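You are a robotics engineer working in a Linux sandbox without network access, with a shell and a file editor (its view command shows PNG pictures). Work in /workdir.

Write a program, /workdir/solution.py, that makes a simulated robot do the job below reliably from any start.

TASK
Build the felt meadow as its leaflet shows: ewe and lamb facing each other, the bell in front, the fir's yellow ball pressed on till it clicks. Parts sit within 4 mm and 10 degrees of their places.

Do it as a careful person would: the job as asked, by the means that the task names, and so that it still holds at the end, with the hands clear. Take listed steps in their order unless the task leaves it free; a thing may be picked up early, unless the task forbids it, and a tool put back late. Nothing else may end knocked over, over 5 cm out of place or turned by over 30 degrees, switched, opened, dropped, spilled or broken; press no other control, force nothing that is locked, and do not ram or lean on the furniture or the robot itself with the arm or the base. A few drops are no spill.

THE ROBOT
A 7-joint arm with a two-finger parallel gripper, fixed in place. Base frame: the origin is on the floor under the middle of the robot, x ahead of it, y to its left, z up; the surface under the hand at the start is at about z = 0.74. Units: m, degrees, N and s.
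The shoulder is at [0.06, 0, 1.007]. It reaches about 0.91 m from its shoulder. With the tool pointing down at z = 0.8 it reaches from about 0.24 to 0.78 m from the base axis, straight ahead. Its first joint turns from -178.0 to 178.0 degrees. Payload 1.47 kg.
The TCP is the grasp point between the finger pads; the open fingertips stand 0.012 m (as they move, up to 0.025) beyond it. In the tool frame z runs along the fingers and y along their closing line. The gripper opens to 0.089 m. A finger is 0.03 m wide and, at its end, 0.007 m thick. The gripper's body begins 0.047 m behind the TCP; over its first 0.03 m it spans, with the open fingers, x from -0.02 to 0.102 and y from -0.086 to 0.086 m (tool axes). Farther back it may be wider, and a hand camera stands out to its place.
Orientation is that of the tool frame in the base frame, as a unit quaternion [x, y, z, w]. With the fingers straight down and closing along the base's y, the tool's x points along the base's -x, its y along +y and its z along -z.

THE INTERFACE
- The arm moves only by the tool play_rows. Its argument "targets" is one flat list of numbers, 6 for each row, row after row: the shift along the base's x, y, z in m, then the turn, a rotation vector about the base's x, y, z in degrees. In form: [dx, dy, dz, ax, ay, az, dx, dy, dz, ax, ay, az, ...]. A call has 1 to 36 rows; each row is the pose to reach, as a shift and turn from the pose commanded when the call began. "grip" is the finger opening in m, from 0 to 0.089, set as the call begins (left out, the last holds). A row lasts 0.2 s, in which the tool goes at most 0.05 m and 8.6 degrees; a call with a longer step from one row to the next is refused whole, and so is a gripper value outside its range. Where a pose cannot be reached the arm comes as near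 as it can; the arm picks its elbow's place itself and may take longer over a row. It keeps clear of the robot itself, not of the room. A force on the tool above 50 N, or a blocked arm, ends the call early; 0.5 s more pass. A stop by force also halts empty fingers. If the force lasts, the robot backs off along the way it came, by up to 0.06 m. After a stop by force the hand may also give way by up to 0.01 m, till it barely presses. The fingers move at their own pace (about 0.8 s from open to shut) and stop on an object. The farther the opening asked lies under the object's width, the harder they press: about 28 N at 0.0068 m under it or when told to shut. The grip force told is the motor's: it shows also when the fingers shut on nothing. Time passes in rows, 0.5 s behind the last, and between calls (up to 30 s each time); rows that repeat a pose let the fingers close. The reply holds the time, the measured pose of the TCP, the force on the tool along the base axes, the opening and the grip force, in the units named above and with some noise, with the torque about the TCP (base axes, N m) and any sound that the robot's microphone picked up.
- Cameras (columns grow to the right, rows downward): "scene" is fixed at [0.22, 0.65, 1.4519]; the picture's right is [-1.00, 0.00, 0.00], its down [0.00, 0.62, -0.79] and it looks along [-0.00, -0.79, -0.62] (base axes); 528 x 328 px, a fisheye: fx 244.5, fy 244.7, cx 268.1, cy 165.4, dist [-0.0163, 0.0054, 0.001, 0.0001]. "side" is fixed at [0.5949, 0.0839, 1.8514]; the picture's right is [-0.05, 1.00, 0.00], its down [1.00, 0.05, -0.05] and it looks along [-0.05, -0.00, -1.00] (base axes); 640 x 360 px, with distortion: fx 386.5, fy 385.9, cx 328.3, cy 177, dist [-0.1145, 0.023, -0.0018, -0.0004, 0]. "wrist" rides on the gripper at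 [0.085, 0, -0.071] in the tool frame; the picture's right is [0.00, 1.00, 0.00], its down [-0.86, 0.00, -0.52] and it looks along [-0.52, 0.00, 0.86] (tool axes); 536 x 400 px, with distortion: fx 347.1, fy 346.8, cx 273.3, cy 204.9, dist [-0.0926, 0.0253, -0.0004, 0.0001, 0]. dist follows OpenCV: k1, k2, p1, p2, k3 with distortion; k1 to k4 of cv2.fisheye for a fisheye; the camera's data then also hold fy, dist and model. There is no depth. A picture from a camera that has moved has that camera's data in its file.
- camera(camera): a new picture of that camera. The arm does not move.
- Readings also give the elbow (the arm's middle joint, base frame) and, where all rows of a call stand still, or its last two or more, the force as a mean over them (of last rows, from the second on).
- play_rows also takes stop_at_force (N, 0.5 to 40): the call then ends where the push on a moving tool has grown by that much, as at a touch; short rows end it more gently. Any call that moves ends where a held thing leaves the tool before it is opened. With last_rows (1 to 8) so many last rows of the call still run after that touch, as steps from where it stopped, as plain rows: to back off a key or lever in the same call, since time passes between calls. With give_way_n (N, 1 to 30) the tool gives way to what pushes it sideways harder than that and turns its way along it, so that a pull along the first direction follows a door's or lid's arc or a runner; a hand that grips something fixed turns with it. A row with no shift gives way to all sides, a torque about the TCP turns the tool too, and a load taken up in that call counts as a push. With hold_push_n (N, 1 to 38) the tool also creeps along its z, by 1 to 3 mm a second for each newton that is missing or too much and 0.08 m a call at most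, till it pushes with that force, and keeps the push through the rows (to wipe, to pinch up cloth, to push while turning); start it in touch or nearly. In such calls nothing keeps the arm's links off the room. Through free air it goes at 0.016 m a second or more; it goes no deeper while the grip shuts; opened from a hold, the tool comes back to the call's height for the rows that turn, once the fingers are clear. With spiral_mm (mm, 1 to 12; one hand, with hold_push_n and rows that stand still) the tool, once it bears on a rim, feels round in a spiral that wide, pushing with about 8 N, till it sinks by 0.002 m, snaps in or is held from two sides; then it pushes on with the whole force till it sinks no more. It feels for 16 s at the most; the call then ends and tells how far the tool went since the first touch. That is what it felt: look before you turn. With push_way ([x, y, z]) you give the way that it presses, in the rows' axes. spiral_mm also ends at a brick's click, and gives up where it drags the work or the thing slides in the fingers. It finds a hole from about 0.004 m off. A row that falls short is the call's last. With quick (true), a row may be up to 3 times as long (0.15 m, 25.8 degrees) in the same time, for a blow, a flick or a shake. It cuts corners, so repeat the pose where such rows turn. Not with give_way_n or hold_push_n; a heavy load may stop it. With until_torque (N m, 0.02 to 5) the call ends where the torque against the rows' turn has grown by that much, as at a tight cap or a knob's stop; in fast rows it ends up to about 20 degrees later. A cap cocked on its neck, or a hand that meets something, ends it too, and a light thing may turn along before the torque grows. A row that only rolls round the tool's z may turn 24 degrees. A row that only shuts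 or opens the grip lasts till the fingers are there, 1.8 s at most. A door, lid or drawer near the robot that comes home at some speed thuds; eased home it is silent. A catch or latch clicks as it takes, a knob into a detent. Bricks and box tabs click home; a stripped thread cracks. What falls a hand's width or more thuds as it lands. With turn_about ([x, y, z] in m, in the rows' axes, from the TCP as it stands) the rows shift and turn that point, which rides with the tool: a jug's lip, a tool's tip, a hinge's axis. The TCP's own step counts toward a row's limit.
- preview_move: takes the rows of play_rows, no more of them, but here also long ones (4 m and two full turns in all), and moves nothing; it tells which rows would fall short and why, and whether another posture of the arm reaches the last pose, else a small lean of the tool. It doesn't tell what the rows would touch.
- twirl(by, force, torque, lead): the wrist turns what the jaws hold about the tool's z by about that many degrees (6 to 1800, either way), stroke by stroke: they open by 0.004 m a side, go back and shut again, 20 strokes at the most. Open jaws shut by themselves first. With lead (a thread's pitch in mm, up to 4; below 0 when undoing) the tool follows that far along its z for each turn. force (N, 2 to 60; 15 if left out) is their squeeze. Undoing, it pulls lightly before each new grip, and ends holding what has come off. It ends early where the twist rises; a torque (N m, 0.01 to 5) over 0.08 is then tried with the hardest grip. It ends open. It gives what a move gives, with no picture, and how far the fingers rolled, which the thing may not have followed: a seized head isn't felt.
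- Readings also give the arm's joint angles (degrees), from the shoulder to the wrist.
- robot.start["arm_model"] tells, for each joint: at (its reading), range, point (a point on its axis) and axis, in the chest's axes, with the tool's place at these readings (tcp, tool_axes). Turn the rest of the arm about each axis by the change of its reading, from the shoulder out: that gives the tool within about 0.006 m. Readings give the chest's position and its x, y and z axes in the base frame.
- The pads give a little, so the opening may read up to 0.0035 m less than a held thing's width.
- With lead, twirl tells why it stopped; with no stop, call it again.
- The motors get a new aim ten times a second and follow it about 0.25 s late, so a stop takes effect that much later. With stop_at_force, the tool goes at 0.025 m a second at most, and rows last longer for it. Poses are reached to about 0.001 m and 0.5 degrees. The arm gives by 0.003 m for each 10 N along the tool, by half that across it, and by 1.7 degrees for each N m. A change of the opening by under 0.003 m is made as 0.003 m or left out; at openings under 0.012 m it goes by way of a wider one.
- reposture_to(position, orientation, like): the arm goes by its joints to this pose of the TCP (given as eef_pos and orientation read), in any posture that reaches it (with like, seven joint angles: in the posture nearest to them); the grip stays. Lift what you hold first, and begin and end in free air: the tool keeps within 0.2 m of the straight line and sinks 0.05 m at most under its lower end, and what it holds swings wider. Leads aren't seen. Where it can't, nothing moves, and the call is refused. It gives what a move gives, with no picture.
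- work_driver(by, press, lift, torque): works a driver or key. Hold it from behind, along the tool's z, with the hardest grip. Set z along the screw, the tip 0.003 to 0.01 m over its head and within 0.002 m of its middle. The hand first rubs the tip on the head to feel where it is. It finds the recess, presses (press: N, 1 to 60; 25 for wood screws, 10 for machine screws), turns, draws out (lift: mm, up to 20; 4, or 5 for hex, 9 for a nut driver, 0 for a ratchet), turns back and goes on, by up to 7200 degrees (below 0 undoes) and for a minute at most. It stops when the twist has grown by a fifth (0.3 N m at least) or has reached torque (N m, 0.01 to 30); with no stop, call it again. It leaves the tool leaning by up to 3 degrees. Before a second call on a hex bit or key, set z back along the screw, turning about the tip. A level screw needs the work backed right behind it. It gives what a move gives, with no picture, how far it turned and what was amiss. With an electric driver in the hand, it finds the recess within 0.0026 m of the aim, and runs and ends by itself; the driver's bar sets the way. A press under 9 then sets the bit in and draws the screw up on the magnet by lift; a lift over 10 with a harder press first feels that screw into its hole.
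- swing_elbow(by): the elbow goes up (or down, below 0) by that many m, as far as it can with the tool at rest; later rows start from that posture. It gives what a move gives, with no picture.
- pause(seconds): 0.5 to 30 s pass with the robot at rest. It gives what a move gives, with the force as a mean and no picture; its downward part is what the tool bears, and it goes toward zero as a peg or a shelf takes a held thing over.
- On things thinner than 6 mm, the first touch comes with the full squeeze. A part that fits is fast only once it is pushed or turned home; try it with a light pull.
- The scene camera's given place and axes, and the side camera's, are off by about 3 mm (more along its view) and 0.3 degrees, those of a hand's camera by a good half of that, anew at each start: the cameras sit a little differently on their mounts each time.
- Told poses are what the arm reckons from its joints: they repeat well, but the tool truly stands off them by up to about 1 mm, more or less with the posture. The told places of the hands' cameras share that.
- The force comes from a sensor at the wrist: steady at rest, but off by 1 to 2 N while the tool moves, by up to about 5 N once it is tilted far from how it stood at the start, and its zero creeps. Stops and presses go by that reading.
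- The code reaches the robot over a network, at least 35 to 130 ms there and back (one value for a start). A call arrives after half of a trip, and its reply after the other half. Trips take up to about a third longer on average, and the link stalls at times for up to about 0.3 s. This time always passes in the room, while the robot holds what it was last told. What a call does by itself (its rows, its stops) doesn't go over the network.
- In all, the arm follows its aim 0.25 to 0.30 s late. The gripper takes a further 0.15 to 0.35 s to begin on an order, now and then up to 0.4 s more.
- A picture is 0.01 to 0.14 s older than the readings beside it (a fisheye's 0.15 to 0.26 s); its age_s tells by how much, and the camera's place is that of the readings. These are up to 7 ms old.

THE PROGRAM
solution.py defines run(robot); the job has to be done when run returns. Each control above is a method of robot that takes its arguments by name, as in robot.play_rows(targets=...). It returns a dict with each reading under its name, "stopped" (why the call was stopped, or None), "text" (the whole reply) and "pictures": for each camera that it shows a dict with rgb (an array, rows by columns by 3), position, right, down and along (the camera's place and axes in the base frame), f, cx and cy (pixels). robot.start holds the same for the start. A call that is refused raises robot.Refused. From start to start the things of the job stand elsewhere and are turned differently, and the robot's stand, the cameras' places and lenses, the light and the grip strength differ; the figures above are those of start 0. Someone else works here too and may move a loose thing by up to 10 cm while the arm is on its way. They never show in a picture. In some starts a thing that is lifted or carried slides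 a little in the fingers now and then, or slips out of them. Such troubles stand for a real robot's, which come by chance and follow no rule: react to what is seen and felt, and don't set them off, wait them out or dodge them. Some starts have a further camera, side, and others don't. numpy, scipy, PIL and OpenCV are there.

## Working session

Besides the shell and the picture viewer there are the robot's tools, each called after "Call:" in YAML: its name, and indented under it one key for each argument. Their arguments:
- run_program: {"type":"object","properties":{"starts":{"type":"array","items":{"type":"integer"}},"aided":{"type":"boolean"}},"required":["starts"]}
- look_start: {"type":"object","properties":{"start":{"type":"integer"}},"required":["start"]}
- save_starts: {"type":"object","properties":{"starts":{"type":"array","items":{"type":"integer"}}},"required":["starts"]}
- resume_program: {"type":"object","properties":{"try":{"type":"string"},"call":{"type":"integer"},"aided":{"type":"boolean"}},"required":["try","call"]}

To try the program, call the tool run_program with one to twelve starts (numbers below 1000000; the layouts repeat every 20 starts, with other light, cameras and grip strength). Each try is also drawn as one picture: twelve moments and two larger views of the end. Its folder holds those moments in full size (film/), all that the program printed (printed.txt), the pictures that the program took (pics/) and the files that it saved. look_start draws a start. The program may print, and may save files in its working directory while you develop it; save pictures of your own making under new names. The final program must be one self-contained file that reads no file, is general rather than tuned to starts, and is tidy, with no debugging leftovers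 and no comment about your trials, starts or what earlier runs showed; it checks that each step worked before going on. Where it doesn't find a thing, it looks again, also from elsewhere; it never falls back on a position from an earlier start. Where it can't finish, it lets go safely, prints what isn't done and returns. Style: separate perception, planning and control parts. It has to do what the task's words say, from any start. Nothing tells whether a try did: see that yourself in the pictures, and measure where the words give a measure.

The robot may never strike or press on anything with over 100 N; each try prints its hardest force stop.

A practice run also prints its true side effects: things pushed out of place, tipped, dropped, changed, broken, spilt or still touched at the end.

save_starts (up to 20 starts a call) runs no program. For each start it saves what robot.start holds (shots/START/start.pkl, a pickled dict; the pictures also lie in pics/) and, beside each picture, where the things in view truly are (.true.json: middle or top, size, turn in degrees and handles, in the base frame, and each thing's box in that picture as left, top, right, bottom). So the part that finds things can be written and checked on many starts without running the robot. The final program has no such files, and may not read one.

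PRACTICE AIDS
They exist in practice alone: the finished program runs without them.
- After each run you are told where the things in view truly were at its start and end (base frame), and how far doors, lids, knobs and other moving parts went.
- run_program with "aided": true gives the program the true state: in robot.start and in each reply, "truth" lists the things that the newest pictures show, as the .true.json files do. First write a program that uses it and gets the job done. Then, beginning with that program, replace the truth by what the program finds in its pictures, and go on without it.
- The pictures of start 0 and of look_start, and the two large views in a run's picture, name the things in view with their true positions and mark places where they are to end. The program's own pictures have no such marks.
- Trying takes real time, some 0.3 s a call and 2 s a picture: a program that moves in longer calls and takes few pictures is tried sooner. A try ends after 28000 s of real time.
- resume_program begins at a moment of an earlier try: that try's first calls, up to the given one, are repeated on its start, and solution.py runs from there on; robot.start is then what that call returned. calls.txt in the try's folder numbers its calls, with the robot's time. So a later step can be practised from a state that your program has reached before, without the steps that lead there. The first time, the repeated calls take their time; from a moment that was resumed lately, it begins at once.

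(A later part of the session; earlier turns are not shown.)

```bash
cd /workdir && cat src/30_plan.py
```

```text
# ---------------------------------------------------------------------------------------------
# Planning: grasps, views and paths that the arm reaches and that keep the hand off everything.
# ---------------------------------------------------------------------------------------------

SHOULDER = np.array([60.0, 0.0, 1007.0])
FINGERS_DOWN = np.diag([-1.0, 1.0, -1.0])
LONGEST_STRETCH = 644.0
FINGER_GAPS = (8.0, 5.0, 3.5)   # room between an open finger and a part, best first
ROW_SHIFT, ROW_TURN = 45.0, 7.5
TILTS = (0, 15, 30, 45, 60, 75, 90, 120, 150, 180)      # at which a part may be set down, best first


def hand_turn(yaw, lean=0.0, roll=0.0):
    """The tool's orientation: the camera looks toward yaw, and more level the greater the lean."""
    angles = np.stack(np.broadcast_arrays(yaw, np.negative(lean), roll), -1)
    return Rotation.from_euler("ZYX", angles, degrees=True).as_matrix() @ FINGERS_DOWN


def hand_angles(tools):
    """About the angle of the last joint, and the hand's lean and roll."""
    rot = tools[..., :3, :3] @ FINGERS_DOWN
    return (wrap(heading(tools[..., :3, 3] - SHOULDER) + 180 - heading(rot[..., 0])),
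            np.degrees(np.arcsin(np.clip(rot[..., 2, 0], -1, 1))),
            np.degrees(np.arctan2(rot[..., 2, 1], rot[..., 2, 2])))


def flange(tools):
    """Where the hand joins the arm, seen from the shoulder."""
    return tools[..., :3, 3] - 247 * tools[..., :3, 2] - SHOULDER


def stretch(tools):
    """How far the arm's wrist has to be from its shoulder."""
    along, end = tools[..., :3, 2], flange(tools)
    outward = unit(end - along * (end * along).sum(-1, keepdims=True))
    return np.linalg.norm(end - 76 * outward, axis=-1)


def strain(tools):
    """How awkward these poses are for the arm; infinite where it cannot take them."""
    wrist, lean, roll = hand_angles(tools)
    length = stretch(tools)
    cost = (lean / 20) ** 2 + (roll / 12) ** 2 + (wrist / 110) ** 4 + np.maximum(length - 620, 0) / 8
    clear = np.linalg.norm(flange(tools)[..., :2], axis=-1) > 200
    able = clear & (length < LONGEST_STRETCH) & (abs(wrist) < 135) & (abs(lean) < 61) & (abs(roll) < 31)
    return np.where(able, cost, np.inf)


def within_reach(tool):
    """The pose, drawn in toward the robot as far as the arm needs."""
    inward = unit((SHOULDER - tool[:3, 3]) * (1, 1, 0))
    tools = shifted(tool, np.outer(np.arange(0, 150, 3), inward))
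    return tools[(stretch(tools) < LONGEST_STRETCH).argmax()]


def skin(corners, step):
    """Points all over the surface of a convex shape."""
    points = []
    for a, b, c in corners[ConvexHull(corners).simplices]:
        count = int(np.linalg.norm([b - a, c - a, c - b], axis=1).max() / step * 1.5) + 1
        i, j = np.nonzero(np.add.outer(range(count + 1), range(count + 1)) <= count)
        points.append(a + (np.outer(i, b - a) + np.outer(j, c - a)) / count)
    points = np.vstack(points)
    return np.vstack([corners, points[np.unique((points / step).round(), axis=0, return_index=True)[1]]])


@lru_cache(maxsize=None)
def hand_points(opening):
    """Points on the fingers' ends, and points on the rest of the hand."""
    shapes = fingers(opening)
    ends = [skin(corners, 4.5) for corners in shapes[::3]]
    rest = [skin(corners, 13) for corners in shapes[1::3] + shapes[2::3] + HAND[:-2]]
    return np.float32(np.vstack(ends)), np.float32(np.vstack(rest + [skin(corners, 26) for corners in HAND[-2:]]))


class Relief:
    """The heights of the things on the bench, on a grid in the board's frame."""
    CELL = 1.5
    CORNER = np.array([-660.0, -480.0])
    SHAPE = (860, 600)

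    def __init__(self, board, ground=None):
        self.board, self.back = board, inverse(board.pose)
        self.heights = np.full(self.SHAPE, TABLE_TOP, np.float32) if ground is None else ground.copy()

    def cells(self, points):
        flat = (points @ np.float32(self.back[:2, :3].T) + np.float32(self.back[:2, 3] - self.CORNER)) / self.CELL + 0.5
        return tuple(np.moveaxis(np.clip(flat, 0, np.subtract(self.SHAPE, 1)).astype(np.int32), -1, 0))

    def grid(self):
        """The places of the rows and of the columns in the board's frame."""
        return [corner + self.CELL * index for corner, index in zip(self.CORNER, np.ogrid[:self.SHAPE[0], :self.SHAPE[1]])]

    def height(self, points):
        return self.heights[self.cells(points)]

    def clearing(self, level):
        """For each cell, how far it is from the nearest that is not at this level."""
        return cv2.distanceTransform(np.uint8(abs(self.heights - level) < 4), cv2.DIST_L2, 5) * self.CELL

    def on_table(self, point):
        x, y, _ = carry(self.back, point)
        return -500 < x < 425 and -190 < y < 205

    def plus(self, *things):
        out = Relief(self.board, self.heights)
        for thing, piece in ((thing, piece) for thing in things for piece in thing.part.pieces if piece.faces is None):
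            rows, columns = (np.arange(i.min(), i.max() + 1) for i in self.cells(carry(thing.pose, piece.corners)))
            cells = np.stack(np.meshgrid(rows, columns, indexing="ij"), -1).reshape(-1, 2)
            above = np.c_[cells * self.CELL + self.CORNER, np.full(len(cells), 500)]
            into = inverse(thing.pose) @ self.board.pose
            drops = piece.entry(carry(into, above), -into[:3, 2])
            index = tuple(cells.T)
            out.heights[index] = np.maximum(out.heights[index], self.board.pose[2, 3] + 500 - drops)
        return out


class Space:
    """Where the hand may be. A pose that clears the relief can be reached straight from above."""

    def __init__(self, relief):
        self.relief = relief
        heights = np.maximum(relief.heights, furniture(*relief.grid()), dtype=np.float32)
        self.tight, self.roomy, self.wide = (
            cv2.dilate(heights, cv2.getStructuringElement(cv2.MORPH_ELLIPSE, (size, size))) for size in (3, 7, 11))

    def _above(self, tools, points, *maps):
        points = np.float32(points) @ np.float32(np.swapaxes(tools[:, :3, :3], 1, 2)) + np.float32(tools[:, None, :3, 3])
        cells = self.relief.cells(points)
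        return [(points[..., 2] - heights[cells]).min(1) for heights in maps]

    def room(self, tools, opening):
        """How much lower the hand could go at each pose, and whether its fingers come close to something."""
        ends, rest = hand_points(round(opening))
        tight, roomy = self._above(tools, ends, self.tight, self.roomy)
        return np.minimum(tight - 0.7, self._above(tools, rest, self.wide)[0] - 3), roomy < np.minimum(tight - 2, 0)

    def headroom(self, tools, opening, load=np.zeros((0, 3))):
        """How far the hand, the gap between its fingers and its load are above everything near them,
        and how far above the board."""
        ends, rest = hand_points(round(opening))
        between = box((-PAD, 0, PAD), np.linspace(-opening, opening, 9) / 2, (fingertip(opening),))
        points = np.vstack([ends[::3], rest, between, load])
        return self._above(tools, points, self.wide, np.broadcast_to(MAT_TOP, self.wide.shape))

    def hides(self, tools, targets):
        """Whether something stands between the camera and each target."""
        eyes = tools[:, :3, :3] @ CAMERA_AT + tools[:, :3, 3]
        points = targets + (eyes - targets) * np.linspace(0.15, 0.9, 30)[:, None, None]
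        return (points[..., 2] < self.relief.height(points)).any(0)


def view_pose(target, yaw, dip, distance):
    rot = hand_turn(yaw, CAMERA_DIP - dip)
    along = rot @ [-np.cos(np.radians(CAMERA_DIP)), 0, np.sin(np.radians(CAMERA_DIP))]
    return pose(target - along * np.asarray(distance)[..., None] - rot @ CAMERA_AT, rot)


def plan_view(space, target, yaws, dip, distance, load):
    """The tool's pose for a look at a target, as near as may be to one of these yaws."""
    yaw, dips, scale = np.array(list(product(yaws[0] + np.arange(0, 360, 12), dip + np.arange(-8, 41, 8), (1, 1.2, 1.5, 2)))).T
    tools = view_pose(target, yaw, dips, distance * scale)
    aside = abs(wrap(np.subtract.outer(yaw, yaws))).min(1)
    costs = 0.2 * strain(raised(tools, 15)) + (aside / 30) ** 2 + ((dips - dip) / 14) ** 2 + 4 * (scale - 1)
    costs += 6 * space.hides(tools, target)
    for chosen in np.array_split(np.argsort(costs), 12):
        near, low = space.headroom(tools[chosen], WIDEST, load)
        free = chosen[(near > 20) & (low > 75) & np.isfinite(costs[chosen])]
        if len(free):
            return tools[free[0]]
    raise Trouble("there is no place to look from")


def state_of(tool):
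    """A pose as (x, y, z, wrist, lean, roll); paths run straight in these."""
    return np.r_[tool[:3, 3], hand_angles(tool)]


def tools_at(states):
    yaws = heading(states[:, :3] - SHOULDER) + 180 - states[:, 3]
    return pose(states[:, :3], hand_turn(yaws, states[:, 4], states[:, 5]))


def paced(states, step):
    """Tool poses, a row apart, along a line of states that lie close together."""
    turns = np.linalg.norm(swing(tools_at(states[:-1]), tools_at(states[1:])), axis=1)
    shifts = np.linalg.norm(np.diff(states[:, :3], axis=0), axis=1)
    effort = np.cumsum(np.r_[0, np.maximum(shifts / step, turns / ROW_TURN)])
    marks = np.linspace(0, effort[-1], int(effort[-1]) + 2)[1:]
    return list(tools_at(np.column_stack([np.interp(marks, effort, column) for column in states.T])))


def straight(start, goal, step):
    return paced(np.linspace(start, goal, 30), step)


def arch(heights):
    """The lowest line over these heights that never sags."""
    index = np.arange(len(heights))
    top = np.sort(ConvexHull(np.c_[np.r_[index, 0, index[-1]], np.r_[heights, 0, 0]]).vertices)[:-2]
    return np.interp(index, top, heights[top])


def flight(space, start, goal, opening, load):
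    """Rows that rise, cross over everything and come down; None if the arm cannot go that way."""
    length = np.linalg.norm((goal - start)[:2])
    share = np.linspace(0, 1, int(max(length / 8, abs(goal - start)[3:].max() / 3)) + 3)
    states = start + np.outer(share, goal - start)
    tools = tools_at(states)
    near, low = space.headroom(tools, opening, load)
    underway = np.minimum(share, 1 - share) * length > 60
    lift = arch(states[:, 2] + np.max([0 * near, 15 - near, np.where(underway, 80 - low, 0)], axis=0)) - states[:, 2]
    if stretch(raised(tools, lift)).max() > LONGEST_STRETCH + 5:
        return None
    states[:, 2] += lift
    rows = paced(states, ROW_SHIFT)
    if lift[0] > 2:
        rise = straight(start, states[0], 30)
        rows = rise + rise[-1:] + rows
    if lift[-1] > 2:
        rows += rows[-1:] + straight(states[-1], goal, 25)
    return rows


def home_pose(board):
    """A pose high over the near side of the board, clear of everything."""
    bearing = heading(board.pose[:3, 3] - SHOULDER)
    return pose(SHOULDER * (1, 1, 0) + turn(UP, bearing) @ (410, 0, 1050), hand_turn(bearing + 180))


def plan_route(space, start, goal, opening, load):
    """Rows to the goal: straight over, or else by way of the open middle of the board, turning there."""
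    end = state_of(goal)
    ways = [[start, end]]
    for x in (0, 200):
        hub = carry(space.relief.board.pose, (x, -110, 190))
        ways.append([start, np.r_[hub, start[3:]], np.r_[hub, end[3:]], end])
    for way in ways:
        legs = [flight(space, a, b, opening, load) for a, b in zip(way, way[1:])]
        if None not in legs:
            return sum(legs, [])[:-1] + [goal]
    raise Trouble("there is no free way")


@dataclass(eq=False)
class Grasp:
    hold: Hold
    tool: np.ndarray
    opening: float
    held: np.ndarray            # the part's pose in the tool frame


@dataclass(eq=False)
class Placing:
    goal: np.ndarray            # the part's pose
    opening: float
    short: float                # how far above its goal the part has to be let go


@dataclass(eq=False)
class Target:
    """The poses in which a part may end, how far above them it first touches, and from where it may drop."""
    goals: np.ndarray
    depth: float = 6.0
    slack: float = 6.0


def twins(part):
    """The turns of a part that leave it as it was."""
    spins = pose(rot=turn(UP, np.arange(0, 360, 15 if part.round else 360)))
    flipped = pose((0, 0, part.height), turn([1.0, 0, 0], 180)) @ spins
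    return np.vstack([spins, flipped]) if part.reversible else spins


def levelled(thing):
    """A thing's pose; a round one is spun till its y lies level, as the fingers then close along that."""
    return thing.pose @ pose(rot=turn(UP, heading(thing.pose[2, :3]))) if thing.part.round and thing.tilt > 20 else thing.pose


def grips(part):
    """Each way to hold a part: its hold, the tool's pose in the part's frame, and its cost."""
    for rank, hold in enumerate(part.holds):
        for way, roll, lean in product(hold.ways or (90,), hold.rolls, np.arange(-180, 180, 7.5)):
            rot = hand_turn(way - 90, 0, roll) @ turn([0, 1.0, 0], -lean)
            for slide, (shallow, bite) in product((0, 4, -4, 8, -8, 11.5, -11.5), enumerate(hold.bites)):
                at = hold.at + rot @ (slide, 0, bite - fingertip(hold.width))
                yield hold, pose(at, rot), 5 * rank + shallow + (slide / (5 if hold.shut else 8)) ** 2 + abs(roll) / 2


def clearances(shut_space, open_space, tools, width, slack=0.0, depth=1.0):
    """For each pose: the cost of the best opening, that opening, and how far short the hand has to stop."""
    shut, cramped = shut_space.room(tools, width)
    options = []
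    for rank, spare in enumerate(FINGER_GAPS):
        opening = min(width + 2 * spare, WIDEST)
        room, close = open_space.room(tools, opening)
        short = np.maximum(-np.minimum(room, shut), 0)
        cost = 0.7 * rank + 1.5 * (close | cramped) + 4 * short / depth
        options.append([np.where(short <= slack, cost, np.inf), np.full(len(tools), opening), short])
    options = np.array(options)
    return options[options[:, 0].argmin(0), :, np.arange(len(tools))].T


def reach_costs(tools, rise):
    return np.maximum(strain(tools), strain(raised(tools, rise)))


def place_costs(space, tools, width, target, goals):
    costs, openings, shorts = clearances(space, space, tools, width, target.slack, target.depth)
    return costs + 2 * space.hides(raised(tools, target.depth + 40), goals[:, :3, 3] + UP * (target.depth + 3)), openings, shorts


def plan_grasp(space, thing, target, wrist, variety=0):
    """The best grasp of a thing that also lets the hand put it on the target, or None.
    After a failure, variety makes other grasps come first."""
    holds, local, own = zip(*grips(thing.part))
    local = np.array(local)[:, None]
    starts, beside = levelled(thing) @ twins(thing.part), Space(space.relief.plus(thing))
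    rng, whim = np.random.default_rng(variety), min(variety, 3)
    picks, places = starts @ local, target.goals @ local
    pick_strain = reach_costs(picks, 25) + abs(hand_angles(picks)[0] - wrist) / 150 + rng.random(len(starts)) * whim
    place_strain = reach_costs(places, target.depth + 15)
    own = own + rng.random(len(own)) * whim
    bounds = own + pick_strain.min(1) + place_strain.min(1)
    best, least = None, np.inf
    for k in np.argsort(bounds):
        if bounds[k] >= least:
            break
        a, b = (np.flatnonzero(costs[k] - costs[k].min() < least - bounds[k]) for costs in (pick_strain, place_strain))
        taking, openings, _ = clearances(space, beside, picks[k, a], holds[k].width)
        if taking.min() + bounds[k] >= least:
            continue
        putting = place_costs(space, places[k, b], holds[k].width, target, target.goals[b])[0]
        turning = abs(np.subtract.outer(hand_angles(picks[k, a])[0], hand_angles(places[k, b])[0])) / 200
        totals = own[k] + np.add.outer(taking + pick_strain[k, a], putting + place_strain[k, b]) + turning
        if totals.min() < least:
            least, i = totals.min(), totals.min(1).argmin()
            best = Grasp(holds[k], picks[k, a[i]], openings[i], inverse(local[k, 0]))
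    return best


def plan_placing(space, held, width, target, wrist, stickiness=200):
    """The best way to put what the hand holds on the target, or None."""
    tools = target.goals @ inverse(held)
    costs, openings, shorts = place_costs(space, tools, width, target, target.goals)
    costs = costs + reach_costs(tools, target.depth + 15) + abs(hand_angles(tools)[0] - wrist) / stickiness
    best = costs.argmin()
    return Placing(target.goals[best], openings[best], shorts[best]) if np.isfinite(costs[best]) else None


def seat_target(seat, base):
    return Target(base.pose @ seat.at @ twins(seat.part), seat.depth, seat.depth - seat.enough)


def freest_spot(relief, thing):
    """A place on the board with room for a thing, in easy reach and not far from where it is."""
    (x, y), free = relief.grid(), relief.clearing(MAT_TOP)
    spots = carry(relief.board.pose, np.stack(np.broadcast_arrays(x, y, MAT_TOP - TABLE_TOP), -1)[::4, ::4])
    merit = (np.minimum(free[::4, ::4], thing.part.radius + 35) - np.linalg.norm(spots - thing.middle, axis=-1) / 60
             - np.maximum(np.linalg.norm((spots - SHOULDER)[..., :2], axis=-1) - 600, 0) / 4)
    return spots.reshape(-1, 3)[merit.argmax()]


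def on_spot(part, rots, spot):
    """The poses in which a part rests on a spot with these orientations."""
    at = spot - rots @ part.middle
    at[:, 2] = spot[2] - (rots[:, 2] @ part.corners.T).min(1)
    return pose(at, rots)


def parking_target(relief, thing, tilt):
    """Ways to set a thing down so tilted. A ball that would roll away is laid on a hole of the empty rack."""
    spot = carry(relief.board.pose, CRADLE) if thing.part in BALLS and tilt > 30 else freest_spot(relief, thing)
    tips = turn([[1.0, 0, 0], [-1, 0, 0], [0, 1, 0], [0, -1, 0]][:4 if tilt else 1], tilt)
    return Target(on_spot(thing.part, (turn(UP, np.arange(0, 360, 15))[:, None] @ tips).reshape(-1, 3, 3), spot))


def layovers(space, thing, targets):
    """Ways to lay a thing on a free spot as it lies now, but so turned that it can be gripped for a target."""
    spot = freest_spot(space.relief, thing)
    yaws = heading(SHOULDER - spot) - heading(thing.pose[:3, 2]) + np.array([0, 45, -45, 90, -90, 135, -135, 180])
    for goal in on_spot(thing.part, turn(UP, yaws) @ levelled(thing)[:3, :3], spot):
        if any(plan_grasp(space, Thing(thing.part, goal), target, 0) for target in targets):
            yield Target(goal[None])


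def plan_transfer(space, thing, seat, wrist, variety):
    """A grasp and where the thing goes with it: to its seat, or else to a free spot to be gripped anew.
    A tipped part is stood up first where it can stand, or let go so tilted that it rights itself."""
    parking = {tilt: parking_target(space.relief, thing, tilt) for tilt in TILTS}
    nearer = [parking[tilt] for tilt in TILTS if tilt <= min(max(thing.tilt - 20, 0), thing.part.steepest)]
    targets = [seat] + nearer
    if thing.tilt > 8 and thing.part not in RODS:
        targets = nearer[:1] + [seat] * (thing.tilt < 35) + nearer[1:]
    for target in chain(targets, layovers(space, thing, targets), parking.values()):
        grasp = plan_grasp(space, thing, target, wrist, variety)
        if grasp:
            return grasp, target
    return None, None


def plan_drag(space, thing, variety):
    """Where the shut fingertips are set on a thing that cannot be gripped, and the shift that draws it into the open."""
    relief, points = space.relief, carry(thing.pose, thing.part.dots)
    shifts = turn(UP, np.arange(0, 360, 30)) @ (24, 0, 0)
    free = relief.clearing(points[:, 2].min())[relief.cells(points + np.multiply.outer((0.3, 1), shifts)[:, :, None])]
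    merit = np.minimum(free, 25).mean((0, 2)) + free.min(2).sum(0) / 4 + shifts @ unit(SHOULDER - thing.middle) / 12
    merit += np.random.default_rng(variety).random(len(shifts)) * variety
    top = np.r_[thing.middle[:2], points[:, 2].max()]
    yaw, lean, roll, end = np.array(list(product(range(0, 360, 15), (0, -15, -30, 15), (0, -15, 15), (0, -10, 10)))).T
    rots = hand_turn(yaw, lean, roll)
    tools = pose(top - rots[..., 2] * fingertip(0) - rots[..., 0] * end[:, None], rots)
    for shift in shifts[np.argsort(-merit)]:
        room = np.minimum(space.room(tools, 0)[0], space.room(shifted(tools, shift), 0)[0])
        costs = np.where(room > 0, reach_costs(tools, 25) + abs(end) / 4, np.inf)
        if np.isfinite(costs.min()):
            return tools[costs.argmin()], shift
    raise Trouble(f"there is no way to get at the {thing.part.name}")


def sighting(tool, load, point):
    """The tool's pose drawn aside till the camera sees a point past the fingers and their load."""
    def bearing(points):
        return np.degrees(np.arctan2(CAMERA_AT[0] - points[..., 0], points[..., 2] - CAMERA_AT[2]))

    edge = bearing(np.vstack([load, box((PAD,), (0,), (-10, 25))])).min()
    for back in range(0, 80, 5):
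        aside = shifted(tool, -back * unit(tool[:3, 0] * (1, 1, 0)))
        if bearing(carry(inverse(aside), point)) < edge - 5:
            break
    return aside


def next_probe(touches):
    """Where to feel for a hole next, after touches at (x, y, depth) round the place where it was seen.
    Where the hole's mouth is bevelled, a part sinks the deeper the nearer it is to the middle."""
    spots, touches = np.mgrid[-3:3.1:0.2, -3:3.1:0.2].reshape(2, -1).T, np.array(touches)
    off, misfit = np.linalg.norm(spots[:, None] - touches[:, :2], axis=2), np.inf
    for bevel, doubt in ((2, 0), (0, 3)):
        rims = touches[:, 2] - np.maximum(bevel - off, 0)
        rim = rims.mean(1)
        misfit = np.minimum(misfit, doubt + 2 * np.log1p(((rims - rim[:, None]) / 0.35) ** 2).sum(1) + (rim / 1.2) ** 2)
    return spots[(misfit + ((spots / 1.2) ** 2).sum(1) + 12 * np.exp(-(off / 0.55) ** 2).sum(1)).argmin()]
```

```bash
cd /workdir && cat src/40_arm.py
```

```text
# ---------------------------------------------------------------------------------------------
# Control: the arm's moves and what it feels.
# ---------------------------------------------------------------------------------------------

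class Dropped(Trouble):
    """What the hand held has slipped out."""


class Short(Trouble):
    """The arm has not reached the pose that it was told."""


class Arm:
    def __init__(self, robot):
        self.robot = robot
        self.clicked = False        # whether a click has been heard since the last part was taken
        self._read(robot.start)
        self.aim = self.pose        # the pose that the arm was last told to hold

    def _read(self, reply):
        self.pose = pose(1000 * np.array(reply["eef_pos"]), Rotation.from_quat(reply["orientation"]).as_matrix())
        self.force = np.array(reply.get("mean force", reply["force"]))
        self.opening, self.squeeze = 1000 * reply["grip_width"], reply["gripper_force"]
        self.last_joint, self.elbow = reply["joint angles"][6], 1000 * np.array(reply["elbow"])
        self.clicked |= any(word in reply.get("text", "").partition("heard")[2] for word in ("snap", "click"))

    @property
    def state(self):
        """The aim as (x, y, z, wrist, lean, roll), with the wrist's angle on the side where the joint is."""
        state = state_of(self.aim)
        state[3] = self.last_joint + wrap(state[3] - self.last_joint)
        return state

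    @property
    def wound_up(self):
        """Whether the elbow has sunk to one side, or the wrist's joints have turned against each other."""
        reach = flange(self.pose)
        swivel = angle_between(np.cross(reach, self.elbow - SHOULDER), np.cross(reach, UP))
        return swivel > 62 or abs(wrap(self.last_joint - hand_angles(self.pose)[0])) > 70

    def unwind(self, home):
        """Goes by the joints to the home pose, with the elbow up and the wrist straight."""
        if self.pose[2, 3] < home[2, 3] - 90:
            raise Trouble("the hand is too low for the arm to unwind")
        try:
            self._read(self.robot.reposture_to(position=(home[:3, 3] / 1000).tolist(),
                                               orientation=Rotation.from_matrix(home[:3, :3]).as_quat().tolist(),
                                               like=[float(heading(home[:3, 3] - SHOULDER)), -10, 0, 115, 0, 70, 0]))
        except self.robot.Refused as refusal:
            raise Trouble(f"the arm does not unwind: {refusal}") from None
        self.aim = home if self._off(home) < 1.5 else self.pose

    def play(self, poses, opening=None, **options):
        """Goes through the poses, one a row; tells whether a touch that was asked for ended the move."""
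        if opening is not None:
            options["grip"] = float(opening) / 1000
        for first in range(0, len(poses), 36):
            rows, start = np.array(poses[first:first + 36]), self.aim
            shifts = (rows[:, :3, 3] - start[:3, 3]) / 1000
            try:
                reply = self.robot.play_rows(targets=np.c_[shifts, swing(start, rows)].ravel().tolist(), **options)
            except self.robot.Refused as refusal:
                raise Trouble(f"a move was refused: {refusal}") from None
            self._read(reply)
            self.aim, stopped = rows[-1], reply["stopped"]
            if not stopped:
                continue
            self.aim = self.pose
            if "row's line" in stopped:
                way = unit(shifts[-1])
                self.aim = pose(start[:3, 3] + way * (way @ (self.pose[:3, 3] - start[:3, 3])), self.pose[:3, :3])
            if "as much as was asked" in stopped:
                return True
            raise (Dropped if "left the tool" in stopped else Trouble)(stopped)
        return False

    def _off(self, goal):
        """How far the hand is from a pose; a degree counts as 1.5 mm."""
        return max(gap(self.pose, goal), 1.5 * np.linalg.norm(swing(self.pose, goal)))

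    def travel(self, rows, opening=None):
        """Goes through free air and checks that it arrived."""
        self.play(rows + rows[-1:], opening)
        if self._off(rows[-1]) > 1.5:
            self.aim = self.pose
        if self._off(rows[-1]) > 6:
            raise Short("the arm falls short")

    def line(self, goal, step):
        return straight(self.state, state_of(goal), step)

    def slide(self, by, step=15):
        """Shifts the hand in a straight line, or as near to it as the arm reaches."""
        self.travel(self.line(within_reach(shifted(self.aim, by)), step))

    def feel(self, goal, force, step=5):
        """Goes toward a pose in a straight line; tells whether it touched something on the way."""
        return self.play(self.line(goal, step) + [goal], stop_at_force=force)

    def settle(self, goal):
        """Makes up for what is missing of a pose that the hand has all but reached."""
        for _ in range(3):
            if self._off(goal) > 0.65:
                self.aim = self.pose
                self.play([goal, goal])

    def rest(self, at=None):
        """Stands still at a pose close by, and gives the force there."""
        self.play(3 * [self.aim if at is None else at])
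        return self.force

    def grip(self, opening):
        self.play([self.aim], opening)

    def ease_shut(self, opening):
        """Closes lightly and waits, since the fingers may overshoot and open again before they come to rest."""
        still, widths = self.aim, []
        for _ in range(10):
            with suppress(Dropped):
                self.play(3 * [still], None if widths else opening)
            widths.append(self.opening)
            if len(widths) > 2 and np.ptp(widths[-3:]) < 0.3 and self.opening > opening - 0.9:
                break
        self.aim = still

    def pinch(self, width):
        """Squeezes a soft part to a width. The fingers make no small steps, so each new try begins from open."""
        wide, ask = self.opening, width - 0.6
        for again in range(4):
            if again:
                self.grip(wide)
            self.ease_shut(ask)
            if abs(self.opening - width) < 0.5:
                break
            ask += 0.7 * np.clip(width - self.opening, -1, 1)

    def holds(self, hold):
        """Whether the fingers press on something that is about as wide as it should be."""
        return -6 < self.opening - hold.width < 3 and self.squeeze > (0.3 if hold.shut else 5)

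    def keeps(self, hold):
        """Whether anything is still between the fingers; a light grip is tightened to tell."""
        with suppress(Dropped):
            if hold.shut:
                self.ease_shut(hold.shut - 4)
            self.rest()
        return self.opening > 3 and self.squeeze > 1

    def picture(self):
        return self.robot.camera(camera="wrist")["pictures"]["wrist"]
```

```bash
cd /workdir && cat src/50_job.py
```

```text
# ---------------------------------------------------------------------------------------------
# The job: survey the bench, then put each part in its seat in the leaflet's order.
# ---------------------------------------------------------------------------------------------

TRIES = 20                      # for each seat
PROBES = 8                      # touches on the rim of a hole before the hand looks again


class Job:
    def __init__(self, robot):
        self.arm, self.scene = Arm(robot), Scene()
        self.held = self.hold = None        # the part in the hand, posed in the tool frame, and how it is held
        self.done = set()                   # the seats that have been checked
        self.tries, self.failures = Counter(), Counter()

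    # Moving and looking

    @property
    def load(self):
        """The corners of what the hand holds, in the tool frame."""
        return carry(self.held.pose, self.held.part.corners) if self.held else np.zeros((0, 3))

    @property
    def ahead(self):
        """The yaw with which the camera looks across the board toward the robot's side."""
        return heading(-self.scene.board.pose[:3, 1])

    def go(self, goal, opening=None):
        """Takes the hand and its load to a pose; the fingers close in free air before, and open after."""
        arm, space = self.arm, Space(self.scene.relief())
        change = 0 if opening is None else opening - arm.opening
        if change < -3:
            lack = 8 - min(space.headroom(arm.aim[None], size)[0][0] for size in (arm.opening, opening))
            if lack > 0:
                arm.slide(UP * min(lack, 160), 30)
            arm.grip(opening)
        if arm.wound_up:
            with suppress(Trouble):
                self.unwind(space)
        try:
            arm.travel(plan_route(space, arm.state, goal, arm.opening, self.load))
        except Short:
            self.unwind(space)
            arm.travel(plan_route(space, arm.state, goal, arm.opening, self.load))
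        if change > 3:
            arm.grip(opening)

    def unwind(self, space):
        """The arm picks its postures itself and can wind itself up; it is set right high over the board."""
        arm, home = self.arm, home_pose(self.scene.board)
        with suppress(Short):
            arm.travel(plan_route(space, arm.state, home, arm.opening, self.load))
        arm.unwind(home)

    def look(self):
        return View(self.arm.picture(), self.arm.pose, self.arm.opening, self.scene.tone, self.scene.mount)

    def look_at(self, target, yaws, dip, distance):
        tool = plan_view(Space(self.scene.relief()), target, np.array(yaws), dip, distance, self.load)
        self.go(tool, None if self.held else WIDEST)
        view = self.look()
        if self.held:
            view.clear &= ~view.shadow([carry(view.tool, self.load)], 5)
        return view

    def look_again(self, target, views):
        """Adds a close view of a point from a side that none of these views has."""
        taken = np.array([heading(-view.tool[:3, 0]) for view in views] or [heading(-self.arm.aim[:3, 0])])
        apart = 65 if len(taken) == 1 else 125
        yaws = np.r_[taken + apart, taken - apart]
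        fresh = [yaw for yaw in yaws if abs(wrap(yaw - taken)).min() > 0.7 * apart]
        views.append(self.look_at(target, fresh or yaws, 58, 175))

    # The survey

    def find_board(self):
        """Looks down from high up, in a fan round the robot, till the whole board has been seen."""
        arm, scene, views = self.arm, self.scene, []
        arm.slide(UP * max(1100 - arm.aim[2, 3], 1), ROW_SHIFT)
        for bearing in (20, 50, -10, 80, -40, 110, -70):
            target = SHOULDER * (1, 1, 0) + turn(UP, bearing) @ (490, 0, MAT_TOP)
            arm.travel(arm.line(view_pose(target, bearing + 180, 92, 570), ROW_SHIFT), WIDEST)
            picture = arm.picture()
            scene.tone = board_tone(picture["rgb"]) if scene.tone is None else scene.tone
            if scene.tone is not None:
                views.append(View(picture, arm.pose, arm.opening, scene.tone, scene.mount))
                found = rectangle(views, "mat", MAT_TOP)
                if found and abs(np.array(found[1]) - np.ptp(BOARD.corners, axis=0)[:2]).max() < 20:
                    facing = 180 * (carry(inverse(found[0]), SHOULDER)[1] > 0)
                    return scene.lay_out(Thing(BOARD, found[0] @ pose((0, 0, TABLE_TOP - MAT_TOP), turn(UP, facing))))
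        raise Trouble("the board is not to be seen")

    def scan(self, aside, height):
        """Pictures of the whole board from above."""
        spots = [carry(self.scene.board.pose, (x, -10, MAT_TOP - TABLE_TOP)) for x in (-340, -170, 0, 170, 320)]
        if gap(pose(spots[-1]), self.arm.pose) < gap(pose(spots[0]), self.arm.pose):
            spots.reverse()
        return [self.look_at(spot, [self.ahead + aside], 90, height) for spot in spots]

    def round_the_slab(self, dip, distance):
        """Pictures of the slab from three sides."""
        middle = raised(self.scene.slab.pose, SLAB_HEIGHT)[:3, 3]
        return [self.look_at(middle, [self.ahead + aside], dip + more, distance) for aside, more in ((-75, 0), (0, 12), (75, 0))]

    def survey(self):
        """Measures the camera's mount, the board and the slab; gives the pictures."""
        scene = self.scene
        for aside in (0, 40, -40):
            views = self.scan(aside, 380)
            if scene.slab is None:
                scene.mount = calibrate(views)
            board, slab = flat_thing(BOARD, views, TABLE_TOP), flat_thing(SLAB, views, MAT_TOP, scene.slab)
            if board and slab:
                break
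        else:
            raise Trouble("the slab is not to be seen")
        if scene.slab:
            scene.move(scene.slab, slab.pose)
        scene.lay_out(board, slab)
        close = self.round_the_slab(70, 300)
        scene.move(slab, refine(slab, close, scene.things, (2, 2, 0.01, 0.01, 0.01, 1), (4, 3, 2)).pose)
        return views + close

    def search(self, seat):
        """The loose part for a seat, or None if it turns out to sit there.
        A missing part is looked for where it last was, and then everywhere."""
        scene, part = self.scene, seat.part
        if scene.lacks(part) and part in scene.last_seen:
            spot = np.r_[scene.last_seen.pop(part)[:2], MAT_TOP]
            near_seat = np.linalg.norm((spot - (scene.base(seat).pose @ seat.at)[:3, 3])[:2]) < 30
            if near_seat and self.inspect(seat) is not None:
                return None
            scene.spot(part, [self.look_at(spot, [heading(SHOULDER - spot) + aside], 78, 290) for aside in (-50, 50)])
        for aside, height in ((0, 330), (60, 300), (-60, 300)):
            if not scene.loose(part) or scene.lacks(part) and not aside:
                scene.spot(part, self.scan(aside, height))
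        if scene.loose(part):
            return scene.loose(part)[0]
        scene.mistaken.clear()
        if self.inspect(seat) is None:
            raise Trouble(f"the {part.name} is not to be seen")
        return None

    # Taking a part

    def choose(self, thing, seat, variety):
        """A grasp, and where to park the part unless it can go straight to its seat."""
        direct = seat_target(seat, self.scene.base(seat))
        grasp, target = plan_transfer(Space(self.scene.relief(thing)), thing, direct, self.arm.state[3], variety)
        return grasp, None if target is direct else target

    def hover(self, thing, grasp, above):
        """Brings the open fingers over a thing."""
        top = carry(thing.pose, thing.part.corners)[:, 2].max()
        self.go(within_reach(raised(grasp.tool, above + max(top - grasp.tool[2, 3], 0))), grasp.opening)

    def approach(self, thing, seat, variety):
        """Measures a thing from the side and from right above, and from more sides while there is doubt.
        A ball is seen from low down all round, since its hole may point any way."""
        scene, views = self.scene, []
        grasp, parking = self.choose(thing, seat, variety)
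        if not (grasp and scene.on_stand(thing)):
            yaw = heading(-grasp.tool[:3, 0] if grasp else SHOULDER - thing.middle)
            views.append(self.look_at(thing.middle, [yaw + 70, yaw - 70], 62, 170))
            scene.update(thing, views)
            grasp, parking = self.choose(thing, seat, variety)
        for aside in (-120, -40, 40, 120) if thing.part in BALLS else ():
            views.append(self.look_at(thing.middle, [heading(SHOULDER - thing.middle) + aside], 45, 170))
        for look in range(3):
            if grasp and look == 0:
                self.hover(thing, grasp, 45)
                views.append(self.look())
            else:
                self.look_again(thing.middle, views)
            sure = scene.update(thing, views)
            grasp, parking = self.choose(thing, seat, variety)
            if sure and grasp:
                break
        return grasp, parking

    def drag(self, thing, variety):
        """Draws a thing that is hemmed in toward the open, under the shut fingertips."""
        arm = self.arm
        tool, shift = plan_drag(Space(self.scene.relief(thing)), thing, variety)
        self.go(within_reach(raised(tool, 25)), 0)
        arm.feel(raised(tool, 4), 4)
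        if arm.feel(raised(tool, -6), 1.5, 1.5):
            arm.play(arm.line(shifted(arm.aim, shift), 3), hold_push_n=2.5, stop_at_force=10)
            arm.aim = arm.pose
            thing.pose = shifted(thing.pose, shift * 0.7)
        arm.slide(UP * 25)

    def take(self, thing, grasp):
        arm, hold = self.arm, grasp.hold
        self.hover(thing, grasp, 30)
        if arm.feel(raised(grasp.tool, 25), 4) or arm.feel(raised(grasp.tool, 3), 4):
            raise Trouble(f"the fingers met something at the {thing.part.name}")
        arm.settle(raised(grasp.tool, 3))
        lying = thing.part in RODS and thing.tilt > 45      # a rod that lies is gripped from as low as can be
        if arm.feel(raised(grasp.tool, -2.5 * lying), 3, 1.5):
            arm.slide(UP * 0.7)
        (arm.pinch if hold.shut else arm.grip)(hold.shut)
        if not arm.holds(hold):
            arm.grip(grasp.opening)
            raise Trouble(f"the grip on the {thing.part.name} is not as planned")
        held = inverse(arm.pose) @ grasp.tool @ grasp.held
        held[1, 3] -= carry(held, hold.at)[1]
        self.scene.forget(thing)
        self.held, self.hold, arm.clicked = Thing(thing.part, held), hold, False
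        arm.slide(UP * 18, 6)

    # Putting it down

    def placing(self, target, stickiness):
        space = Space(self.scene.relief())
        return plan_placing(space, self.held.pose, self.hold.width, target, self.arm.state[3], stickiness)

    def release(self, opening):
        thing = Thing(self.held.part, self.arm.pose @ self.held.pose)
        self.arm.grip(opening)
        self.held = None
        self.scene.things.append(thing)
        return thing

    def park(self, targets):
        """Sets down what the hand holds on a free spot."""
        arm = self.arm
        placing = next(filter(None, (self.placing(target, 200) for target in targets)), None)
        if placing is None:
            raise Trouble(f"there is no way to set the {self.held.part.name} down")
        tool = raised(placing.goal @ inverse(self.held.pose), placing.short)
        self.go(raised(tool, 20))
        arm.feel(raised(tool, 0 if placing.short else -3), 3, 2.5)
        self.release(placing.opening)
        arm.slide(UP * 20)

    def sight(self, seat):
        """Hovers over a seat and measures both it and the part in the hand; tells whether the seat is there."""
        arm, scene, held = self.arm, self.scene, self.held
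        base = scene.base(seat)
        placing = self.placing(seat_target(seat, base), 200)
        if placing is None:
            raise Trouble(f"the {held.part.name} does not reach its seat as it is held")
        mouth = carry(base.pose @ seat.at, np.add(seat.mouth, UP * seat.depth))
        hover = raised(placing.goal @ inverse(held.pose), seat.depth + 35)
        self.go(within_reach(sighting(hover, self.load, mouth)))
        if not arm.holds(self.hold):
            raise Trouble(f"the {held.part.name} is not in the hand as planned")
        view = self.look()
        fitted = scene.fit_held(Thing(held.part, arm.pose @ held.pose), self.hold, view)
        held.pose = inverse(arm.pose) @ fitted.pose
        return scene.fit_base(seat, view, fitted)

    def line_up(self, entry, axis):
        """Brings the part in the hand to just above its seat."""
        arm = self.arm
        if arm.feel(within_reach(shifted(entry, axis * 15)), 5):
            raise Trouble(f"something is in the way of the {self.held.part.name}")
        if not arm.feel(shifted(entry, axis * 4), 4):
            arm.settle(shifted(entry, axis * 4))

    def ease_on(self, seat, placing):
        """Lowers the lightly held ball over the trunk, step by step; tells whether it met nothing.
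        A leaning trunk gives way only toward upright, so the ball is aimed a little to that side."""
        arm, axis = self.arm, self.scene.base(seat).pose[:3, 2]
        entry = shifted(placing.goal @ inverse(self.held.pose), axis * seat.depth - 0.3 * TRUNK.height * axis * (1, 1, 0))
        self.line_up(entry, axis)
        idle = arm.rest()
        for depth in np.minimum((1, 2, 3, 4, 5.5, 8), seat.depth - placing.short):
            if (arm.rest(shifted(entry, -axis * depth)) - idle) @ axis > 0.6:
                arm.slide(axis * (15 + depth), 5)
                return False
        return True

    def insert(self, seat, placing):
        """Lowers the part into its seat, and feels for the hole if it sits on the rim; tells whether it went in."""
        arm, axis = self.arm, self.scene.base(seat).pose[:3, 2]
        start = entry = shifted(placing.goal @ inverse(self.held.pose), axis * seat.depth)
        mouth, travel = carry(self.held.pose, seat.mouth), seat.depth - placing.short
        touches, lags = [], []
        self.line_up(entry, axis)
        for _ in range(PROBES):
            for force in (3, 6):
                arm.feel(shifted(start, -axis * (travel + (0 if placing.short else 6))), force, 2)
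                off = carry(arm.pose, mouth) - carry(entry, mouth)
                sunk = -off @ axis
                if sunk > travel - 1.5:
                    break
            if sunk > seat.enough:
                return True
            if sunk < -2.5 and not touches:     # the part hangs lower in the fingers than it seemed to
                self.held.pose = shifted(self.held.pose, sunk * axis @ arm.pose[:3, :3])
                break
            touches.append([*(off + axis * sunk)[:2], sunk])
            lags.append(touches[-1][:2] - (start - entry)[:2, 3])
            start = shifted(entry, [*next_probe(touches) - np.mean(lags, axis=0), 0])
            lifted = shifted(arm.aim, axis * max(2.5 + sunk, 2.5))
            arm.play(arm.line(lifted, 4) + [lifted] + 2 * [shifted(start, axis * max(2.5, 2.5 - sunk))])
        arm.slide(axis * 12)
        return False

    def put(self, seat):
        for _ in range(3):
            if not self.sight(seat):
                self.survey()
                if not self.sight(seat):
                    raise Trouble(f"the {seat.base.name} is not where it was")
            placing = self.placing(seat_target(seat, self.scene.base(seat)), 10)
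            if placing and (self.ease_on if seat.part is BALL else self.insert)(seat, placing):
                self.scene.seated[seat] = self.release(placing.opening)
                return self.arm.slide(UP * 20)
        raise Trouble(f"the {seat.part.name} does not go in")

    # Checking and pressing home

    def inspect(self, seat):
        """How much too high a part stands in its seat, seen from up to three sides; None if it is not there."""
        views, middle = [], carry(self.scene.base(seat).pose @ seat.at, seat.part.middle)
        for _ in range(3):
            self.look_again(middle, views)
            high = self.scene.fit_seated(seat, views)
            if high is not None and high < 2.8:
                break
        return high

    def press(self, seat, most):
        """Presses a part down with the shut fingertips, till it clicks or the force is this much."""
        arm, thing = self.arm, self.scene.seated[seat]
        axis = self.scene.base(seat).pose[:3, 2]
        top = carry(thing.pose, np.add(seat.mouth, UP * thing.part.height))
        rots = np.array([hand_turn(heading(SHOULDER - top) + aside, lean) for aside, lean in product((0, -40, 40), range(0, -21, -4))])
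        tools = pose(top - rots[..., 2] * fingertip(0), rots)
        tool = tools[reach_costs(tools, 10).argmin()]
        self.go(within_reach(raised(tool, 25)), 0)
        arm.feel(raised(tool, 4), 4)
        arm.settle(raised(tool, 4))
        idle, clicked = arm.force, arm.clicked
        arm.feel(shifted(tool, -axis * 14), 3, 1.5)
        for _ in range(30):
            off = tool[:3, 3] - arm.pose[:3, 3]
            if arm.clicked > clicked or (arm.force - idle) @ axis > most or off @ axis > 16:
                break
            arm.play(2 * [shifted(arm.aim, 0.7 * (off - axis * (off @ axis)) - 1.6 * axis)])
        arm.play([shifted(arm.aim, axis * rise) for rise in (8, 16, 24)])
        arm.aim = arm.pose

    def confirm(self, seat):
        """Checks that a part sits in its seat, and presses it home if it has to be."""
        for presses in range(4):
            high = self.inspect(seat)
            if high is None or seat.part in TIERS and high > 6:
                break
            silent = seat.part is BALL and not self.arm.clicked and presses < 2
            if not silent and (high < 2.8 or seat.part in TIERS or presses > 1 and high < 3.8):
                self.scene.mistaken.clear()
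                return self.done.add(seat)
            self.press(seat, 42 if seat.part is BALL else 8)
        self.scene.forget(self.scene.seated[seat])
        raise Trouble(f"the {seat.part.name} does not sit in its place")

    def review(self):
        """Looks the whole meadow over; seats that seem amiss have to be checked again."""
        views = self.round_the_slab(58, 330)
        for seat in SEATS:
            if seat not in self.missing() and seat.part not in (*RODS, *TIERS):
                high = self.scene.fit_seated(seat, views)
                if high is None or high > 3.5:
                    self.done.discard(seat)

    # The whole

    def step(self, seat, variety):
        """Takes a part to its seat and checks it there, or only sets it down so that it can be gripped anew."""
        thing = None if seat in self.scene.seated else self.search(seat)
        if thing:
            grasp, parking = self.approach(thing, seat, variety)
            if grasp is None:
                self.drag(thing, variety)
                raise Trouble(f"there was no way to grip the {thing.part.name}")
            self.take(thing, grasp)
            if parking:
                return self.park([parking])
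            self.put(seat)
        self.confirm(seat)

    def free_the_hand(self):
        """After a trouble: backs off, and sets down what the hand still holds."""
        arm = self.arm
        for last_resort in (False, False, True):
            with suppress(Trouble):
                if self.held and not arm.keeps(self.hold):
                    self.scene.last_seen[self.held.part], self.held = arm.pose[:3, 3], None
                if self.held and last_resort:
                    arm.feel(raised(arm.aim, TABLE_TOP - arm.aim[2, 3]), 3)
                    self.release(min(self.hold.width + 10, WIDEST))
                arm.slide(UP * 25)
                if self.held:
                    thing = Thing(self.held.part, arm.pose @ self.held.pose)
                    self.park(parking_target(self.scene.relief(), thing, tilt) for tilt in TILTS)
                return

    def persist(self, action):
        """Does something that only looks, with up to three tries."""
        for _ in range(2):
            try:
                return action()
            except Trouble as trouble:
                print(f"Trouble while looking: {trouble}")
                self.free_the_hand()
        return action()

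    def missing(self):
        self.done &= set(self.scene.seated)
        return [seat for seat in SEATS if seat not in self.done]

    def work_on(self, seat):
        """One go at a seat. When much goes wrong, the whole bench is looked over anew."""
        self.tries[seat] += 1
        if self.tries[seat] > TRIES:
            raise Trouble(f"the {seat.part.name} could not be put in its place")
        try:
            self.step(seat, self.failures[seat])
        except Trouble as trouble:
            print(f"Trouble with the {seat.part.name}: {trouble}")
            self.failures[seat] += 1
            self.free_the_hand()
            if self.failures[seat] % 4 == 0:
                self.scene.take_stock(self.persist(self.survey))
                self.persist(self.review)

    def build(self):
        self.persist(self.find_board)
        self.scene.take_stock(self.persist(self.survey))
        for review in (True, False):
            while self.missing():
                self.work_on(self.missing()[0])
            if review:
                self.persist(self.review)
        self.arm.slide(UP * 60, 30)


def run(robot):
    job = Job(robot)
    try:
        job.build()
    except Trouble as trouble:
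        print(f"Stopped: {trouble}")
    missing = [seat.part.name for seat in job.missing()]
    print("Not done: " + ", ".join(missing) if missing else "The meadow is built.")
```

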